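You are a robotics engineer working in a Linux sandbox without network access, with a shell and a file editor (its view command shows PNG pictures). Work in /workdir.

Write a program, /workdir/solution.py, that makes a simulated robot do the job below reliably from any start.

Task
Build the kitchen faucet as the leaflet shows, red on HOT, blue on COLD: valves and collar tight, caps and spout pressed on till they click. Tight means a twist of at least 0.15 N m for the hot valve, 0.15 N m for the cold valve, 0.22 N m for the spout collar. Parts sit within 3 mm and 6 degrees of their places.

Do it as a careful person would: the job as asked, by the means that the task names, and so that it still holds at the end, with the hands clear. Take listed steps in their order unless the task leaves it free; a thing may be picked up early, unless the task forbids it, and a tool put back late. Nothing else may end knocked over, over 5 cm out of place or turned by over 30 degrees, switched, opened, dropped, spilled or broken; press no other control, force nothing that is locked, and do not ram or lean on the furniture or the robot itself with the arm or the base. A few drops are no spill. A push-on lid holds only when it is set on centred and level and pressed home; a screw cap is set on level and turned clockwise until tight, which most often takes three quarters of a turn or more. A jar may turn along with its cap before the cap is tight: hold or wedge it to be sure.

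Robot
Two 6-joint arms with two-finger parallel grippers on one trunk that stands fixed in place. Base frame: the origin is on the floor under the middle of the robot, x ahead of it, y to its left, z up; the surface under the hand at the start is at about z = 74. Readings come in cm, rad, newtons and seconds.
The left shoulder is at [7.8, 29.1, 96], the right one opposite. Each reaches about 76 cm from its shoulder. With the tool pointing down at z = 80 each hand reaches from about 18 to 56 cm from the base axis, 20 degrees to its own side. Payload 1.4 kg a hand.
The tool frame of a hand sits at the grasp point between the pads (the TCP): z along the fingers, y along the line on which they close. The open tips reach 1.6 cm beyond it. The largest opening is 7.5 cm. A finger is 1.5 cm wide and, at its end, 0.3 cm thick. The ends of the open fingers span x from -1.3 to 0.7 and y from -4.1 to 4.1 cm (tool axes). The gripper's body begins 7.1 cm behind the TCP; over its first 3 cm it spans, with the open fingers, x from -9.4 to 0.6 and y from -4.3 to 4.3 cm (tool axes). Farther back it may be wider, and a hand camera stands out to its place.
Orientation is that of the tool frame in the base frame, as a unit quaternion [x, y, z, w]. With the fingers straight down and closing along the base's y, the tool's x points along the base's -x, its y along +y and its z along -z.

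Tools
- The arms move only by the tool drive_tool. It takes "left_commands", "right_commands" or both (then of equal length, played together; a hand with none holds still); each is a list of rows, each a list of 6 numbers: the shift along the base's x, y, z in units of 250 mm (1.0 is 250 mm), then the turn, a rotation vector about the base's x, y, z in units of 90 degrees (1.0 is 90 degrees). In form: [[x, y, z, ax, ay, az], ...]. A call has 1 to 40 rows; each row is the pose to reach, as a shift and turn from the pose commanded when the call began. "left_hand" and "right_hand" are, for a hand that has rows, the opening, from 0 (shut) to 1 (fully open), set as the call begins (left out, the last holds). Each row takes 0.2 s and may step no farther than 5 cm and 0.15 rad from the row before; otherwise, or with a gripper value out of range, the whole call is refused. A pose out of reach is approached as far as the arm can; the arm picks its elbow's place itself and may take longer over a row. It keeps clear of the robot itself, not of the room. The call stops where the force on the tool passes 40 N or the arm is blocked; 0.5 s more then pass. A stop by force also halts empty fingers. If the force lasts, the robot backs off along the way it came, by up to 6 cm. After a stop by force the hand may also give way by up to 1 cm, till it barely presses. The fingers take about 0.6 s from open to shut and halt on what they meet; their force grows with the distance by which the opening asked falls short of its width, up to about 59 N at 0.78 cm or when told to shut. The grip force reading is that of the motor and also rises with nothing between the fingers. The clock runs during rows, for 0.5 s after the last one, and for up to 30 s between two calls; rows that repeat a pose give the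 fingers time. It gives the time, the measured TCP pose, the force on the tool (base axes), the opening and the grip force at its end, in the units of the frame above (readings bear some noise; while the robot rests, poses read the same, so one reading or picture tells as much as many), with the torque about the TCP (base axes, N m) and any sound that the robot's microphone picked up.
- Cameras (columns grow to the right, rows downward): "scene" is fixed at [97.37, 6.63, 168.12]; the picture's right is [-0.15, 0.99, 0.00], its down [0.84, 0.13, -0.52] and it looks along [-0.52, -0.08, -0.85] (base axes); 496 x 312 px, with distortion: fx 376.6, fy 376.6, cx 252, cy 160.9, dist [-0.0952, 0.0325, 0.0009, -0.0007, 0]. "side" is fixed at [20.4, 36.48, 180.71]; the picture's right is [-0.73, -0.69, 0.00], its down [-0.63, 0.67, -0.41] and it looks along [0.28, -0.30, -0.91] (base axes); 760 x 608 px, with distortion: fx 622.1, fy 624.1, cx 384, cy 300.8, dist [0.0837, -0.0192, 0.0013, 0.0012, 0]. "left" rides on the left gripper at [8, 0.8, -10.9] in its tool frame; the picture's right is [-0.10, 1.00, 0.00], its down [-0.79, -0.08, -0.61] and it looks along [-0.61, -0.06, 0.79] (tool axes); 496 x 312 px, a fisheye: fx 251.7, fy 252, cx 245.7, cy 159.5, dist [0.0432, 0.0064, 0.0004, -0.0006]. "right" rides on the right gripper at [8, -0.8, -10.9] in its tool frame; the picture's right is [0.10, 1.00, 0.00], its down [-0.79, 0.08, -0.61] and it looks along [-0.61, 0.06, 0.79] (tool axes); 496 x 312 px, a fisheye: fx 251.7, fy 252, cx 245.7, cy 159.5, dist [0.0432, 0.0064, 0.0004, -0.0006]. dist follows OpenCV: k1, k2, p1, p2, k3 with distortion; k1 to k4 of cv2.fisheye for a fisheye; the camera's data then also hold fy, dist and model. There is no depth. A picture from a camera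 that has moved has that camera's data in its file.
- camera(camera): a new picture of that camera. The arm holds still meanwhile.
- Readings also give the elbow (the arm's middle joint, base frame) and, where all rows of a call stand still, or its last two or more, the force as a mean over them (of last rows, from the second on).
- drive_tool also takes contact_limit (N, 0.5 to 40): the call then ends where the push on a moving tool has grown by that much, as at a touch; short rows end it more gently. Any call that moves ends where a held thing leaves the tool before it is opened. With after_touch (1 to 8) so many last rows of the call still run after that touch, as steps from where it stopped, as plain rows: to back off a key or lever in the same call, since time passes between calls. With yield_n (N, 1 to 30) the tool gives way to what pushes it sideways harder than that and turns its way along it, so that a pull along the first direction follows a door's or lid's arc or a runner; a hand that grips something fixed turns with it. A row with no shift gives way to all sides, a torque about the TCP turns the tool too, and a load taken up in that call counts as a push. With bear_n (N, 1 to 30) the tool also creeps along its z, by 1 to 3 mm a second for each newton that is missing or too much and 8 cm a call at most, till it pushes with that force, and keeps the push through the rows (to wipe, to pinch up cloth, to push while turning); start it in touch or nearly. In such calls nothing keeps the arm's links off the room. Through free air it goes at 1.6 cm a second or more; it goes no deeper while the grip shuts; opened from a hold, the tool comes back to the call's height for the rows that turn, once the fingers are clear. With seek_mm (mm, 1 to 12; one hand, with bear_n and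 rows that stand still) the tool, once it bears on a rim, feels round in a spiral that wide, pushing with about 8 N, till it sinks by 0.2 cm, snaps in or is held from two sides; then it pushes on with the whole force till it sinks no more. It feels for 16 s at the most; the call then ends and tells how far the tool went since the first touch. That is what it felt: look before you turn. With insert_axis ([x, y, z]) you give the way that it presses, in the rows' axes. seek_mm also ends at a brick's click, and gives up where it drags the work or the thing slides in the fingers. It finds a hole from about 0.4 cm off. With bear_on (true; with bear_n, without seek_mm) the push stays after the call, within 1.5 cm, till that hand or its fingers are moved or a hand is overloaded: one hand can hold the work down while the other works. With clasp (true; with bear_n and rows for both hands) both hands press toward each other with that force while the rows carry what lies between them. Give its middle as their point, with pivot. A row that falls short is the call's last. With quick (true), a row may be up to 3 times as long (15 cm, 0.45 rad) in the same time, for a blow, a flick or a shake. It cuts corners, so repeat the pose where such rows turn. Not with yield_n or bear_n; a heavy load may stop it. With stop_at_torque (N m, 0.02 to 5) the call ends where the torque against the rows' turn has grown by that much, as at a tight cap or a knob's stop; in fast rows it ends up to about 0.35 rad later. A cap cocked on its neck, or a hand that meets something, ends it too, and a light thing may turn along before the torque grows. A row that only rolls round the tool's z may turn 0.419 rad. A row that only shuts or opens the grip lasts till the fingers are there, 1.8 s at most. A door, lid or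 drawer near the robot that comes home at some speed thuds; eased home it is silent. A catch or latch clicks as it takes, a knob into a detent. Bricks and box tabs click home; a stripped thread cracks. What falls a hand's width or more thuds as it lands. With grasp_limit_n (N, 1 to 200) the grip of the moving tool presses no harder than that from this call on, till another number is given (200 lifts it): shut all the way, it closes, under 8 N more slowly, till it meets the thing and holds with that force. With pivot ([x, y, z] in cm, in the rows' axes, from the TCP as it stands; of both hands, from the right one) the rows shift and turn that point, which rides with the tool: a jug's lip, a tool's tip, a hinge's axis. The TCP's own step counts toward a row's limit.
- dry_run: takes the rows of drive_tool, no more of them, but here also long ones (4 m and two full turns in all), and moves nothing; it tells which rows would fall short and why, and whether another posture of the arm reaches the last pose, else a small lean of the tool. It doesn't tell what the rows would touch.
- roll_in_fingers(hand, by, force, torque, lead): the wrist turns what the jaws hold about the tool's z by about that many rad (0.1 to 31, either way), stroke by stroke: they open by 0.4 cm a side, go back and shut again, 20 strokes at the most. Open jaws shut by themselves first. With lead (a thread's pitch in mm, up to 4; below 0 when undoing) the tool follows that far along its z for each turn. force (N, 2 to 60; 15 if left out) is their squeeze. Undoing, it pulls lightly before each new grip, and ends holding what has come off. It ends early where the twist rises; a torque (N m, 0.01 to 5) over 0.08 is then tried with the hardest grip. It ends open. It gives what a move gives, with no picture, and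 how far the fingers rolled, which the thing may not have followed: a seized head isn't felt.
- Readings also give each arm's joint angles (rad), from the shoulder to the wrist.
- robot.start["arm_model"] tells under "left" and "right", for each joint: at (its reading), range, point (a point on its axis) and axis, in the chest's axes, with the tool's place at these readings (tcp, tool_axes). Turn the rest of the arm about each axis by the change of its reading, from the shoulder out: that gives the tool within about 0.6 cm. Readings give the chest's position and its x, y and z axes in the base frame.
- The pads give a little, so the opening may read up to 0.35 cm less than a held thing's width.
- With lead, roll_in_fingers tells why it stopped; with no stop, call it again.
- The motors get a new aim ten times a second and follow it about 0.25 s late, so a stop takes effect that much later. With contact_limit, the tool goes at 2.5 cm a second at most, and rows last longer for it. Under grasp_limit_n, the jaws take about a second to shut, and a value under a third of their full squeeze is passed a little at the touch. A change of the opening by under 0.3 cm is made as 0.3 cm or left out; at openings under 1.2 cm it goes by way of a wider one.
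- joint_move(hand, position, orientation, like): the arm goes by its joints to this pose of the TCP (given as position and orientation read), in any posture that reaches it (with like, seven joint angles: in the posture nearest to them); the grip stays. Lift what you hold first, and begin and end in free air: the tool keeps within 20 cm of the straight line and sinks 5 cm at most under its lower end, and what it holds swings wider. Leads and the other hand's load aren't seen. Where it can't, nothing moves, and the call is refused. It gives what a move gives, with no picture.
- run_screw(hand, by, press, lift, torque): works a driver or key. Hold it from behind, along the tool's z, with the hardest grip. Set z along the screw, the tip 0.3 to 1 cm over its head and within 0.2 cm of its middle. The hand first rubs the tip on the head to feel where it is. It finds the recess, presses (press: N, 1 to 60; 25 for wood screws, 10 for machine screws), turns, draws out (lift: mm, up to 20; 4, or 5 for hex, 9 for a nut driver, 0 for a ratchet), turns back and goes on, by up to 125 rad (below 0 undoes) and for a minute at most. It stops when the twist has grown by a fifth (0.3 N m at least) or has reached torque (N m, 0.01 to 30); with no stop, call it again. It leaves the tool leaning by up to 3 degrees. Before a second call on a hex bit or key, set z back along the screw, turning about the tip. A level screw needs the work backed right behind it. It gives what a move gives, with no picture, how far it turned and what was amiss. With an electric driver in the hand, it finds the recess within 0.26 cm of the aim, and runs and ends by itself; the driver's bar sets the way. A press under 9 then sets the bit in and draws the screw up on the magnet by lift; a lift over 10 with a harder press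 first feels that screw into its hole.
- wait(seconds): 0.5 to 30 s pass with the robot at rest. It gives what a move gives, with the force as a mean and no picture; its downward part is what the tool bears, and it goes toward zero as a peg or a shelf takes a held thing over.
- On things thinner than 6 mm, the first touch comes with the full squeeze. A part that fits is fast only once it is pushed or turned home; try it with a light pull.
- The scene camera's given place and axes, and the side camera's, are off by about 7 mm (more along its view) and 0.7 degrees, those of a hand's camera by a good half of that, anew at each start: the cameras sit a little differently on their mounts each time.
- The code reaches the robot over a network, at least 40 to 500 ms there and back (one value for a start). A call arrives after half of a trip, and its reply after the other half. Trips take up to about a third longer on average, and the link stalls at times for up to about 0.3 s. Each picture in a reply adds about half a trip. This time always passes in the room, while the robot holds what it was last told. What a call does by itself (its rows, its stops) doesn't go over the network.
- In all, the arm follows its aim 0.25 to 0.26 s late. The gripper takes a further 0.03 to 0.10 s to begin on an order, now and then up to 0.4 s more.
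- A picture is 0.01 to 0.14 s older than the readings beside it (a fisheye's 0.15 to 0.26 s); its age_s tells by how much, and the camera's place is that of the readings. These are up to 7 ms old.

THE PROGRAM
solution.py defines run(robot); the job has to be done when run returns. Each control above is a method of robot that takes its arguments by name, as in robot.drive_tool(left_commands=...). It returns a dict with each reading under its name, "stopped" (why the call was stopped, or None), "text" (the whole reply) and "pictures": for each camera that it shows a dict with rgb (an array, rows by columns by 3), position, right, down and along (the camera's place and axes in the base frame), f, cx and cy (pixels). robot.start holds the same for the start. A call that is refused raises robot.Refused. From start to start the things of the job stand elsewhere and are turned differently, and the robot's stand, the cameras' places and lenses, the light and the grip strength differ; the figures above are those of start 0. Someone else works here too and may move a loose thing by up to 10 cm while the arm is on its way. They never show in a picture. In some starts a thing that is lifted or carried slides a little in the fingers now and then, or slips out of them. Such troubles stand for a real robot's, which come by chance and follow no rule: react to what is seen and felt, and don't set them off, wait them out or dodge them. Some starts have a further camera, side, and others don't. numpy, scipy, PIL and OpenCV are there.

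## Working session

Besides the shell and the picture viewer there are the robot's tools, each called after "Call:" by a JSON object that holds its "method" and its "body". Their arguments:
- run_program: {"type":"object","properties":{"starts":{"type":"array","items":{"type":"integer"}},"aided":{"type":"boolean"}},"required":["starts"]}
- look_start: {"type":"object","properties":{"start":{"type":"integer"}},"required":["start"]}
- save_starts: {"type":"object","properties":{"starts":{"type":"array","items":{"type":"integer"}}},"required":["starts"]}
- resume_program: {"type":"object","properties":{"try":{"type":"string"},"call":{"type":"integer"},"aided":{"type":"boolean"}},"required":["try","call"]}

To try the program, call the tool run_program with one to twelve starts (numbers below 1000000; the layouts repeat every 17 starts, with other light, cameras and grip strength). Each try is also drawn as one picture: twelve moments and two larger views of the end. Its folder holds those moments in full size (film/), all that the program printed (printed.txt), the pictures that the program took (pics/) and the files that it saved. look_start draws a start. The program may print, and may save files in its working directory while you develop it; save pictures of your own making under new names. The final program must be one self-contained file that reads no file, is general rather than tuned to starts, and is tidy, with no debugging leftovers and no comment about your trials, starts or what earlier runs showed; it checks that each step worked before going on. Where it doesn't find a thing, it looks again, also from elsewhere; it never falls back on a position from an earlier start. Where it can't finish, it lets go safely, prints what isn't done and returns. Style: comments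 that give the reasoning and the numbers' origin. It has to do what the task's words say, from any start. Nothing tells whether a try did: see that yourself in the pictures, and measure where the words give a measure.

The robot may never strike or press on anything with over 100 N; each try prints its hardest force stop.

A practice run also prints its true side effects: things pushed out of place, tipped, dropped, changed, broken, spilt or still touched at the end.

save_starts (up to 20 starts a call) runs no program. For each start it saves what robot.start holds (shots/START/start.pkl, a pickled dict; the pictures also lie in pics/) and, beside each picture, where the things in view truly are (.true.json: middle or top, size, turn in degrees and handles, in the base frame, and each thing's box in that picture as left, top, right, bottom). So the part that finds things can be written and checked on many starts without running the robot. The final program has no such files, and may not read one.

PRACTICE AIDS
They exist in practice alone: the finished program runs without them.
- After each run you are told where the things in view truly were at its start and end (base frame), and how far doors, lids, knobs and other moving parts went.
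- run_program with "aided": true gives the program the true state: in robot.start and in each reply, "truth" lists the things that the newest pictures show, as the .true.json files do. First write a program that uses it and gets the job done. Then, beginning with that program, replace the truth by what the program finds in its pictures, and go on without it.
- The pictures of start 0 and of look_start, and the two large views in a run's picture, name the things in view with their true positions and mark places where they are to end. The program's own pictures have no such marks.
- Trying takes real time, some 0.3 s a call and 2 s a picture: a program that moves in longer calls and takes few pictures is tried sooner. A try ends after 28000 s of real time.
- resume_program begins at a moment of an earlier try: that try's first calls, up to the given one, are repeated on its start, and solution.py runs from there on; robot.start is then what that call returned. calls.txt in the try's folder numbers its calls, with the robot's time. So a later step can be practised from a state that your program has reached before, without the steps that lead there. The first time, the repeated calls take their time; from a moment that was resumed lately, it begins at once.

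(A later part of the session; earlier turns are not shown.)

```bash
cd /workdir && cat src/75_hands.py src/80_job.py dev/h.py
```

```text
# ------------------------------------------------------------------ taking and putting

class Hands(Crew):
    """Takes parts, sets them down and feels for what they meet."""

    def approach(self, arm, goal):
        """Move gently to the goal; tells how far short of it (cm) something stopped the hand."""
        for _ in range(4):       # friction can feign a touch, so go on while there is headway
            before = place_of(arm.pose)
            if arm.drive(goal, step=1.0, contact_limit=8) or distance(before, place_of(arm.pose)) < 0.15:
                break
        return distance(place_of(arm.pose), place_of(goal))

    def sink(self, arm, depth, push, steer=lambda: np.zeros(3), done=lambda: False):
        """Lower the hand in small steps by depth, or till it pushes with that force; tells how far it sank.

        steer() gives the sideways error to take out on the way."""
        top, free = arm.pose[2, 3], []
        for _ in range(int(depth / 0.2 + push) + 8):
            left = depth - (top - arm.pose[2, 3])
            force = arm.reading("force")[2]
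            if left < 0.03 or done() or (len(free) > 1 and force - np.median(free) > push):
                break
            before = arm.pose[2, 3]
            self.insist(arm.nudge(0.7 * steer() - np.clip(left, 0.08, 0.2) * UP, rest=1))
            # While the hand keeps up with its steps, the force that is read is only the joints' friction.
            if before - arm.pose[2, 3] > 0.12 and len(free) < 4 or len(free) < 2:
                free.append(arm.reading("force")[2])
        return top - arm.pose[2, 3]

    def relax(self, arm):
        """Take the push off: the soft joints would spring as the fingers open."""
        self.insist(arm.drive(arm.pose))

    def take(self, move, part, pictures):
        """Pick the part up. The pictures are close ones of the same arm."""
        arm, grip, kind = move.arm, move.grip, part.shape
        back = HANDLING[kind].clear_way(inverse(part.pose) @ move.pick)
        self.scene.loose.append(part)
        self.go(arm, backed(move.pick, back), opening=grip.opening)

        # A last look shows whether it is still there, and from where it counts most.
        last = self.look(arm)
        turns = 0.01 if upright(part.pose) and part.pose[2, 2] > 0.999 else 0.04
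        seen = part.located(pictures[-2:] + [last], spread_of(0.25, (turns, turns, 0.06)), self.scene.hiding())
        there = [fit for fit in seen.fits if fit.picture is last]
        if there and there[0].count > 25 and there[0].support < 0.45 * kind.usual:
            raise Setback(f"the {kind.name} isn't where it was")
        tool = seen.pose @ inverse(part.pose) @ move.pick
        pad = carry(tool, PAD)
        low = carry(seen.pose, kind.body)[:, 2].max() - self.scene.ground(pad[None])[0] < 0.9 or kind is SEAL

        if self.approach(arm, raised(tool, 0.4 * low)) > 0.6:
            self.shunned.append(move.pick)
            self.withdraw(arm, back)
            raise Setback(f"the fingers met something on their way to the {kind.name}")
        arm.settle(raised(tool, 0.4 * low))
        if low:      # a flat thing is only caught with the fingertips right on the ground
            self.sink(arm, 1.0, 2.5, steer=lambda: (place_of(tool) - place_of(arm.pose)) * [1, 1, 0])
            self.relax(arm)
        self.scene.loose.remove(part)
        arm.hold_still(6, opening=SEAL_HOLD if kind is SEAL else 0.0)
        arm.held = Thing(kind, centred(inverse(arm.pose) @ seen.pose, grip))
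        if not grip.width - 0.75 < arm.width < grip.width + 0.35:
            self.shunned.append(move.pick)
            self.let_go(arm, grip.opening, back)
            self.scene.loose.append(part)
            raise Setback(f"the fingers didn't catch the {kind.name}")
        self.insist(arm.nudge(3.0 * UP, step=1.0))

    def withdraw(self, arm, way):
        """Draw the fingers back along their length, and a little upward."""
        arm.drive([raised(backed(arm.pose, way * share), 0.6 * share) for share in (0.5, 1.0)], step=1.5)

    def let_go(self, arm, opening, way):
        self.relax(arm)
        arm.hold_still(2, opening=opening)
        arm.held = None
        self.withdraw(arm, way)

    def set_down(self, move):
        """Leave the held part on the table, to be taken anew."""
        arm, kind = move.arm, move.arm.held.shape
        lowest = carry(move.put @ arm.held.pose, kind.body)[:, 2].min() - 0.05
        above = raised(move.put, TABLE + 0.7 - lowest)
        self.go(arm, raised(above, 2.5))
        self.approach(arm, above)
        self.sink(arm, 1.2, 3.0)
        self.scene.loose.append(Thing(kind, shift(*(arm.holding().middle - carry(move.rest, kind.middle))[:2]) @ move.rest))
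        self.let_go(arm, move.grip.opening, HANDLING[kind].clear_way(inverse(arm.held.pose)))


def centred(pose, grip):
    """A part's pose in the tool frame once the shutting fingers have centred it and, if it lay askew, squared it."""
    pad = carry(pose, place_of(grip.place))
    axis = pose[:3, 2] if abs(pose[1, 2]) < 0.7 else pose[:3, 2] * np.sign(pose[1, 2])
    square = unit(axis * ([1, 0, 1] if abs(pose[1, 2]) < 0.7 else [0, 1, 0]))
    return frame(pad * [1, 0, 1], np.cross(axis, square)) @ shift(*-pad) @ pose


# ------------------------------------------------------------------ building

SEAL_HOLD = 2.8      # the opening at which the soft seal is held: squeezed by 0.6 cm, it doesn't drop


class Step:
    """One step of the leaflet. The heights are those of the part's foot: where it first can meet
    what it goes onto, where it is let go, and where it ends. side is 1 for HOT, -1 for COLD.
    A part that has to click takes a push (N); one that is screwed down, a twist (N m)."""

    def __init__(self, kind, side, entry, release, seated, push=0.0, twist=0.0):
        self.kind, self.side, self.entry, self.release, self.seated = kind, side, entry, release, seated
        self.push, self.twist = push, twist
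        self.name = {1: "hot ", 0: "", -1: "cold "}[side] + kind.name.split()[-1]


STEPS = (
    # The fingers can't open inside of the seat, so the washer falls its last 5 mm.
    [Step(WASHER, side, SEAT_TOP, 79.3, 78.8) for side in (1, -1)]
    # A valve goes over the washer's stem, and its thread then draws it in by 5 mm.
    + [Step(kind, side, 81.6, 80.0, 79.5, twist=0.15) for kind, side in ((HOT_VALVE, 1), (COLD_VALVE, -1))]
    + [Step(SHROUD, side, 81.9, DECK_TOP, DECK_TOP) for side in (1, -1)]
    + [Step(HANDLE, side, 86.2, 83.6, 83.6) for side in (1, -1)]
    + [Step(kind, side, 86.2, 85.25, 85.25, push=22) for kind, side in ((HOT_CAP, 1), (COLD_CAP, -1))]
    # Squeezed, the seal doesn't pass over the post; it is let go on its top and combed down.
    + [Step(SEAL, 0, POST_TOP, 80.45, DECK_TOP), Step(COLLAR, 0, POST_TOP, 79.4, 78.9, twist=0.22),
       Step(SPOUT, 0, 83.7, 81.5, 81.5, push=28)])


def turned_like(goal, pose, period):
    """The goal, turned about its axis by whole periods (by any angle if that is 0) to be most like pose."""
    relative = inverse(goal) @ pose
    angle = math.atan2(relative[1, 0] - relative[0, 1], relative[0, 0] + relative[1, 1])
    return goal @ spin(Z, angle - (wrap(angle, period) if period else 0.0))


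class Job(Hands):
    """Builds the faucet, step by step."""

    def __init__(self, robot):
        super().__init__(robot)
        self.shunned = []

    def goal(self, step, height):
        return self.scene.front() @ shift(0, step.side * SEAT_Y, height)

    def approach_height(self, step):
        """From this height of its foot on, a part is clear of what stands in its place."""
        tops = [solid.pose[2, 3] + solid.half[2] for solid in solids_of(self.scene.built)
                if over([solid], place_of(self.goal(step, 0))[None])[0]]
        return max(tops + [step.entry]) + 1.3

    def planner(self, kind):
        return Planner(kind, self.scene, {arm: self.solids(arm, other_parked=True) for arm in self.arms}, self.shunned)

    def next_move(self, part, step):
        lift = self.approach_height(step) + 1.5 - step.release
        return self.planner(part.shape).plan(part.pose, self.goal(step, step.release), lift, free_spots(self.scene, self.things()))

    # -------------------------------------------------------------- fetching

    def candidate(self, step):
        """The loose part that suits this step best, looked for if none is known."""
        for away in (None, 30.0, 24.0):
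            if away is not None:
                self.search(self.scene.missing(), [], away=away)
            parts = [part for part in self.scene.loose if part.shape is step.kind]
            if parts:
                return max(parts, key=lambda part: carry(inverse(self.scene.front()), part.middle)[1] * step.side)
        raise Setback(f"no {step.kind.name} was found")

    def fetch(self, step, plan):
        """Pick up the part for this step, by the move that plan(part, step) gives."""
        part = self.candidate(step)
        self.scene.loose.remove(part)
        move = plan(part, step)
        arm = move.arm or min(self.arms, key=lambda arm: distance(arm_base(arm.side), part.middle))
        for _ in range(2):
            self.scene.loose.append(part)
            seen, pictures = self.inspect(part, arm)
            self.scene.loose.remove(part)
            if seen is None:
                self.search(self.scene.missing(), pictures, near=part.middle)
                raise Setback(f"the {step.kind.name} isn't where it was")
            part = self.scene.rested(seen)
            move = plan(part, step)
            if move.arm in (arm, None):
                break
            arm = move.arm
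        if move.cost > 25:
            self.scene.loose.append(part)
            raise Setback(f"the {step.kind.name} is out of reach")
        self.park(self.other(move.arm))
        self.take(move, part, [picture for picture in pictures if picture.arm is move.arm])
        return move

    # -------------------------------------------------------------- measuring at the faucet

    def anchored(self, arm, near, others):
        """A picture whose place is taken from the faucet in it, which is surer than the arm's readings."""
        picture, faucet = self.look(arm), self.scene.faucet
        fit = Fit(self.scene.whole(), picture, shift(*near), spread_of(0.25, 0.01), others)
        if fit.support > 0.3 and fit.count > 40:
            picture.put(faucet.pose @ inverse(fit.pose) @ picture.pose, 0.03)
        return picture

    def post_watcher(self, step, tool, opening, unlike):
        """Bring the other hand to where it sees the part's place from the side."""
        arm = tool[0]
        points = carry(self.goal(step, step.entry), [(x, y, z) for x in (-0.7, 0.7) for y in (-0.7, 0.7) for z in (0.1, 1.2)])
        hands = [raised(tool[1], up) for up in (0, self.approach_height(step) + 1.5 - step.release)]
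        pose, cost = self.viewpoint_for(self.other(arm), points, 1.0, 21.0, unlike=unlike,
                                        hiding=[Fingers(opening, raised(tool[1], step.entry + 0.5 - step.release))],
                                        solids=[solid for hand in hands for solid in arm_solids(arm.side, hand)])
        if cost < 12:
            self.go(self.other(arm), pose, opening=FULL_OPENING)
        return cost < 12

    def measure(self, arm, step, watched):
        """See where the held part is, from its own hand and from the side; returns the pictures."""
        held, near = arm.holding(), place_of(self.goal(step, step.entry))
        fingers = Fingers(arm.width, arm.pose)
        pictures = [self.anchored(arm, near, [held])]
        if watched:
            pictures.append(self.anchored(self.other(arm), near, [held, fingers]))
        # The fingers fix it along their y; across that it may have slid or swung.
        pivot, others = arm.pose @ shift(*PAD), [self.scene.whole(), fingers]
        seen = held.located(pictures, spread_of((0.25, 0.15, 0.25), (0.015, 0.03, 0.03)), others, pivot)
        slid = held.located(pictures, spread_of((0.5, 0.15, 0.5), (0.03, 0.2, 0.1)), others, pivot)
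        seen = slid if slid.support > 1.12 * seen.support else seen
        if seen.support < 0.4 * step.kind.usual:
            raise Setback(f"the {step.kind.name} can't be made out in the hand")
        arm.held = Thing(step.kind, inverse(arm.pose) @ seen.pose)
        return pictures

    def over_goal(self, arm, step, height):
        """The tool pose that has the held part in line with its place, its foot at this height."""
        period = step.kind.period if step.kind in (HANDLE, SPOUT) else 0.0
        return turned_like(self.goal(step, height), arm.holding().pose, period) @ inverse(arm.held.pose)

    def sideways_error(self, arm, step):
        return (place_of(self.goal(step, 0)) - place_of(arm.holding().pose)) * [1, 1, 0]

    # -------------------------------------------------------------- putting in

    def insert(self, move, step):
        """Line the held part up with its place, lower it into that and let go."""
        arm, high = move.arm, self.approach_height(step)
        self.go(arm, raised(move.put, high + 1.5 - step.release))
        self.insist(arm.drive(raised(move.put, high - step.release), step=1.0))
        watched = self.post_watcher(step, (arm, move.put), move.grip.opening, [self.look(arm)])
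        self.measure(arm, step, watched)
        for _ in range(3):
            self.insist(arm.drive(self.over_goal(arm, step, arm.holding().pose[2, 3]), step=0.5))
            for _ in range(4):
                self.insist(arm.drive(self.over_goal(arm, step, step.entry + 0.45), step=0.8))
                arm.settle(self.over_goal(arm, step, step.entry + 0.45), 0.04)
                self.measure(arm, step, watched)
                if np.linalg.norm(self.sideways_error(arm, step)) < 0.06 and arm.holding().pose[2, 2] > math.cos(0.035):
                    break
            clicks = self.rig.clicks

            def steer():     # once it has entered, the part is guided by what it goes onto
                return self.sideways_error(arm, step) * (arm.holding().pose[2, 3] > step.entry - 0.25)

            extra = 0.0 if step.kind is WASHER else 0.4
            self.sink(arm, arm.holding().pose[2, 3] - step.release + extra, 5.0, steer)
            if arm.holding().pose[2, 3] < step.release + 0.45 + 0.4 * bool(step.push):
                break
            self.relax(arm)
            self.insist(arm.nudge((step.entry + 0.8 - arm.holding().pose[2, 3]) * UP, step=0.5))
            self.measure(arm, step, watched)
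        else:
            raise Setback(f"the {step.name} doesn't go in")
        if step.push:
            self.sink(arm, 1.0, step.push, done=lambda: self.rig.clicks > clicks)
        left = arm.holding()
        self.let_go(arm, move.grip.opening, HANDLING[step.kind].clear_way(inverse(arm.held.pose)))
        return left, watched, self.rig.clicks > clicks

    def check(self, arm, step, height, guesses, watched):
        """The part as it shows at its place now, and whether it sits there with its foot at this height."""
        near, whole = place_of(self.goal(step, step.entry)), self.scene.whole()
        period = step.kind.period if step.kind in (HANDLE, SPOUT) else 0.0
        goal = turned_like(self.goal(step, height), guesses[0].pose, period)
        pictures = [self.anchored(arm, near, guesses[:1])]
        if watched:
            pictures.append(self.anchored(self.other(arm), near, guesses[:1] + [Fingers(arm.width, arm.pose)]))
        others = [whole, Fingers(arm.width, arm.pose)]
        seen = max([Thing(step.kind, goal).located(pictures, spread_of(0.12, 0.04), others)]
                   + [guess.located(pictures, spread_of(0.4, 0.15), others) for guess in guesses],
                   key=lambda seen: seen.support * (1.15 if distance(place_of(seen.pose), place_of(goal)) < 0.25 else 1))
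        seen.rating = seen.support / step.kind.usual
        return seen, distance(place_of(seen.pose), place_of(goal)), angle_between(seen.pose, turned_like(goal, seen.pose, period))

    def comb(self, arm, tool):
        """Push the seal down its post with the fingertips on either side of that."""
        above = shift(*(place_of(self.goal(STEPS[-3], POST_TOP + 1.2)) - carry(tool, [0.13, 0, TIP]))) @ tool
        self.insist(arm.drive(above, opening=2.3))
        arm.settle(above)
        self.sink(arm, POST_TOP + 1.2 - DECK_TOP - 0.4, 4.0, lambda: (place_of(above) - place_of(arm.pose)) * [1, 1, 0])
        self.relax(arm)
        self.insist(arm.nudge(5.0 * UP))

    # -------------------------------------------------------------- screwing

    def strokes(self, step, centre, opening):
        """The arm, the tool's tilt and the longest sweep of its azimuth that is clear."""
        best = (-np.inf,)
        azimuths, tilts = np.radians(np.arange(-180, 181, 10)), np.arange(0.1, 0.75, 0.08)
        for arm in self.arms:
            tools = centre @ pointing(azimuths[None], tilts[:, None] + 0 * azimuths) @ shift(*-PAD)
            solids = self.solids(arm, other_parked=True)
            costs = strain(arm, tools, opening, solids) + strain(arm, raised(tools, -0.4), opening, []) + strain(arm, raised(tools, 7), opening, [])
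            for (k, tilt), sixths in itertools.product(enumerate(tilts), (1, 2, 3)):
                worst = np.lib.stride_tricks.sliding_window_view(costs[k], 6 * sixths + 1).max(1)
                worth = 0.6 * sixths - worst.min() - 3 * (tilt - 0.26) ** 2
                if worth > best[0]:
                    best = worth, arm, tilt, azimuths[worst.argmin() + 6 * sixths], sixths * math.pi / 3
        if best[0] < -10:
            raise Setback(f"there is no room to turn the {step.name}")
        return best[1:]

    def screw(self, step):
        """Turn the part clockwise, stroke by stroke, till it takes twice the twist that is asked."""
        height, width = (81.8, 2.9) if step.kind is not COLLAR else (82.4, 3.3)
        centre, opening = self.goal(step, height), width + 1.5
        arm, tilt, first, sweep = self.strokes(step, centre, opening)

        def tools(start, end, press=0.0):
            azimuths = np.linspace(start, end, 2 + int(abs(end - start) / 0.11))[1:]
            return raised(centre, -press) @ pointing(azimuths, tilt) @ shift(*-PAD)

        def azimuth():
            return first + wrap(heading((inverse(centre) @ arm.pose)[:, 1]) - math.pi / 2 - first + sweep / 2) - sweep / 2

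        self.park(self.other(arm))
        start = tools(first, first)[-1]
        self.scene.loose.append(Thing(step.kind, self.goal(step, step.release)))
        try:
            self.go(arm, raised(start, 7.0), opening=opening)
        finally:
            self.scene.loose.pop()
        if self.approach(arm, start) > 0.6:
            self.insist(arm.nudge(7.0 * UP))
            raise Setback(f"the fingers met something on their way to the {step.name}")
        turned, idle, tight = 0.0, [], False
        while turned < 5 * 2 * math.pi and not tight:        # three turns are usual
            arm.settle(start, 0.1)
            arm.hold_still(1, opening=0.0)
            if not width - 0.7 < arm.width < width + 0.4:
                break
            for _ in range(12):
                # The thread only takes under a light push, which the soft joints give for 3.5 mm.
                if arm.drive(tools(azimuth(), first - sweep, 0.35), stop_at_torque=0.35):
                    idle.append(arm.reading("ft_torque")[2])
                    break
                tight = self.holds_twist(arm, centre, np.median(idle or [0.1]) + step.twist + 0.2)
                if tight or azimuth() < first - sweep + 0.05:
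                    break
            turned += first - azimuth()
            self.relax(arm)
            arm.hold_still(1, opening=opening)
            if not tight:
                self.insist(arm.drive(tools(azimuth(), first), turn=0.14))
        flats = spin(Z, azimuth() + math.pi / 2)
        self.insist(arm.nudge(7.0 * UP))
        return arm, tight, Thing(step.kind, self.goal(step, step.seated) @ flats)

    def holds_twist(self, arm, centre, twist):
        """Turn on by small steps; tells whether the twist then rises to this and stays."""
        twists = []
        for _ in range(6):
            self.insist(arm.drive(centre @ spin(Z, -0.04) @ inverse(centre) @ arm.to_true(arm.aim), rest=3))
            twists.append(arm.reading("ft_torque")[2])
            if min(twists[-2:]) > twist and len(twists) > 1:
                return True
            if len(twists) > 2 and twists[-1] < twist - 0.25:
                break
        return False

    # -------------------------------------------------------------- the steps

    def attempt(self, step):
        for _ in range(4):
            move = self.fetch(step, self.next_move)
            if move.rest is None:
                break
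            self.set_down(move)
        else:
            raise Setback(f"the {step.name} couldn't be brought into a good grip")
        arm = move.arm
        left, watched, clicked = self.insert(move, step)
        if step.kind is SEAL:
            self.comb(arm, move.put)
        height = step.release if step.twist else step.seated
        seen, off, askew = self.check(arm, step, height, [left, Thing(step.kind, raised(left.pose, step.entry - left.pose[2, 3]))], watched)
        if step.twist:
            arm, tight, seen = self.screw(step)
        self.scene.built.append(Thing(step.kind, turned_like(self.goal(step, step.seated), seen.pose, step.kind.period if step.kind in (HANDLE, SPOUT) else 0.0)))

    def recover(self):
        for arm in self.arms:
            if arm.held is not None:
                near = arm.holding().middle
                arm.held = None
                if arm.width > 0.2:
                    raise RuntimeError("holding")
                arm.drive(raised(arm.pose, 4.0))
                self.search(self.scene.missing(), [], near=near)

    def build(self, steps):
        for step in steps:
            for _ in range(5):
                try:
                    self.attempt(step)
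                    break
                except Setback as setback:
                    print(f"{step.name}: {setback}")
                    self.recover()
            else:
                return
        for arm in self.arms:
            self.park(arm)

# ---------------------------------------------------------------- dev harness
import os,pickle,time,traceback,resource
np.set_printoptions(precision=2,suppress=True,linewidth=200)
START=int(os.getcwd().split('start')[-1]); LOG=open('log.txt','w',buffering=1)
NAMES={'jumper washer':WASHER,'hot valve':HOT_VALVE,'cold valve':COLD_VALVE,'valve shroud':SHROUD,'cross handle':HANDLE,'hot index cap':HOT_CAP,'cold index cap':COLD_CAP,'spout seal':SEAL,'spout collar':COLLAR,'swan neck spout':SPOUT}
BY={k.name:k for k in PARTS}
FAU=[(53.5,0),(48.5,0),(38.5,-5),(43.5,-5),(43.5,5),(53.5,-5),(53.5,5),(43.5,-5),(38.5,5),(53.5,5),(48.5,5),(53.5,0),(53.5,5),(53.5,-5),(43.5,0),(43.5,0),(53.5,5)][START%17]
J=None; NP=[0]; NC=[0]; TRUTH=[[]]; CTX=['']
def log(*a): LOG.write(f"[{NC[0]} {J.rig.readings['clock']:.0f}s] "+' '.join(str(x) for x in a)+'\n')
def pack(t): return t and (t.shape.name,t.pose)
def state(j):
    s=j.scene
    return dict(cal={a.name:(a.errors,a.fingertips) for a in j.arms},held={a.name:pack(a.held) for a in j.arms},scene=s and (s.faucet.pose,s.spout_board,s.valve_board,s.leaflet,[pack(q) for q in s.loose],[pack(q) for q in s.built],s.hot_is_left))
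def restore(j,d):
    for a in j.arms: a.errors,a.fingertips=d['cal'][a.name]
    F,sb,vb,lf,L,B,h=d['scene']; s=j.scene=Scene(F); s.spout_board,s.valve_board,s.leaflet,s.hot_is_left=sb,vb,lf,h
    s.loose=[Thing(BY[n],T) for n,T in L]; s.built=[Thing(BY[n],T) for n,T in B]
def versus(q):
    "estimate minus truth of the middle, in the true frame"
    G=shift(*FAU)@inverse(J.scene.faucet.pose); m=carry(G,q.middle); c=[t for t in TRUTH[0] if NAMES.get(t['name']) is q.shape]
    if not c: return 'no truth'
    t=min(c,key=lambda t:distance(t['centre'],m)); return f"err {m-t['centre']} tilt {math.degrees(math.acos(min(1,q.pose[2,2]))):.0f}/{t['tilt']} true {t['centre']} yaw {t['yaw']}"
_call=Rig.call
def call(s,name,**k):
    r=_call(s,name,**k); NC[0]+=1
    if name=='camera':
        NP[0]+=1; TRUTH[0]=r.get('truth') or []; p=dict(r['pictures'][k['camera']]); p['rgb']=cv2.imencode('.png',p['rgb'])[1]
        pickle.dump(dict(cam=k['camera'],tag=CTX[0],n=NP[0],call=NC[0],pic=p,r={a:b for a,b in s.readings.items() if a not in('pictures','text','arm_model','truth')},truth=r.get('truth'),state=state(J)),open(f'snap{NP[0]:04d}.pkl','wb'))
    else:
        x=[l for l in r['text'].split('\n') if 'heard' in l or 'reach' in l]
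        if x or (r['stopped'] and 'asked' not in r['stopped']): log('   !',r['stopped'],*[l[:200] for l in x])
    return r
Rig.call=call
def traced(cls,name,show):
    f=getattr(cls,name)
    def g(s,*a,**k):
        old=CTX[0]; CTX[0]=name
        try: r=f(s,*a,**k)
        except Setback as e: log('  ',name,'SETBACK',e); raise
        finally: CTX[0]=old
        x=show(s,r,*a,**k)
        if x: log('  ',name,x)
        return r
    setattr(cls,name,g)
def tl(T): return round(math.degrees(math.acos(-T[2,2])))
def sup(q): return [(round(float(f.support),2),f.count) for f in q.fits]
traced(Job,'next_move',lambda s,m,part,step: 'NONE' if m.arm is None else f"{m.arm.name} grip {HANDLING[part.shape].grips.index(m.grip)} cost {m.cost:.1f} tilt {tl(m.pick)}>{tl(m.put)} from {part.middle} rest {None if m.rest is None else (place_of(m.rest),upright(m.rest))}")
traced(Job,'inspect',lambda s,r,part,arm: f"pic {NP[0]} "+('NOT SEEN' if r[0] is None else f"{r[0].rating:.2f} {sup(r[0])} moved {r[0].middle-part.middle} {versus(r[0])}"))
traced(Job,'search',lambda s,r,kinds,p,**k: f"pic {NP[0]} for {[x.name for x in kinds]} {k} found {[(q.shape.name,round(q.rating,2),q.middle) for q in r]}")
traced(Job,'take',lambda s,r,m,part,p: f"pic {NP[0]} width {m.arm.width} force {m.arm.reading('grasp_force')} hold {place_of(m.arm.held.pose)}")
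traced(Job,'set_down',lambda s,r,m: 'ok')
traced(Job,'measure',lambda s,r,arm,step,w: f"pic {NP[0]} play {[p.play for p in r]} off {-s.sideways_error(arm,step)[:2]} z {arm.holding().pose[2,3]:.2f} hold {place_of(arm.held.pose)} w {arm.width} {SUP[0]} {versus(arm.holding())}")
traced(Job,'check',lambda s,r,arm,step,*a: f"pic {NP[0]} rating {r[0].rating:.2f} {sup(r[0])} off {r[1]:.2f} askew {math.degrees(r[2]):.0f} {versus(r[0])}")
traced(Job,'strokes',lambda s,r,*a: f"{r[0].name} {np.array(r[1:])}")
traced(Job,'screw',lambda s,r,*a: f"tight {r[1]}")
traced(Job,'holds_twist',lambda s,r,arm,c,t: f"{r} need {t:.2f} {TR[-6:]}")
traced(Job,'approach',lambda s,r,*a: r>.3 and f"short {r:.2f}")
SUP=[None]; TR=[]; _loc=Thing.located
def located(s,*a,**k):
    r=_loc(s,*a,**k); SUP[0]=((SUP[0] or [])+[sup(r)])[-2:]; return r
Thing.located=located
SINK=[None]; _send=Arm.send
def send(s,poses,**k):
    r=_send(s,poses,**k); TR.append(s.reading('ft_torque')[2])
    if SINK[0] is not None: SINK[0].append(f"{s.pose[2,3]:.2f}/{s.reading('force')[2]:.1f}")
    if 'stop_at_torque' in k: log('     stroke',r,s.reading('ft_torque'),s.reading('force'),s.width,f'{s.pose[2,3]:.2f}')
    return r
Arm.send=send; _sink=Job.sink
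def sink(s,arm,depth,push,*a,**k):
    SINK[0]=[f"{arm.pose[2,3]:.2f}/{arm.reading('force')[2]:.1f}"]
    try: return _sink(s,arm,depth,push,*a,**k)
    finally: log(f'   sink {depth:.2f} {push}',*SINK[0],'' if arm.held is None else f'foot {place_of(inverse(s.scene.faucet.pose)@arm.holding().pose)}'); SINK[0]=None
Job.sink=sink; _att=Job.attempt
def attempt(s,step): log('STEP',step.name); return _att(s,step)
Job.attempt=attempt
def begin(robot,fresh=False):
    global J
    J=j=Job(robot); f=f'/workdir/v/cache{START}.pkl'
    if os.path.exists(f) and not fresh: restore(j,pickle.load(open(f,'rb')))
    else:
        P=j.survey(); log('survey',len(P),'faucet',j.scene.faucet.pose[:2,3]-FAU,j.scene.hot_is_left,'missing',[k.name for k in j.scene.missing()],'cpu',round(time.process_time()))
        if j.scene.missing(): j.search(j.scene.missing(),P)
        log('loose',[(q.shape.name,round(q.rating,2)) for q in j.scene.loose])
        try: pickle.dump(state(j),open(f,'wb'))
        except Exception as e: log(e)
    return j
def guarded(f):
    def run(robot):
        try: f(robot)
        except Exception: x=traceback.format_exc(); log(x); print(x[-300:])
        log('END cpu',round(time.process_time()),'MB',resource.getrusage(0).ru_maxrss//1024,'pics',NP[0])
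    return run
```

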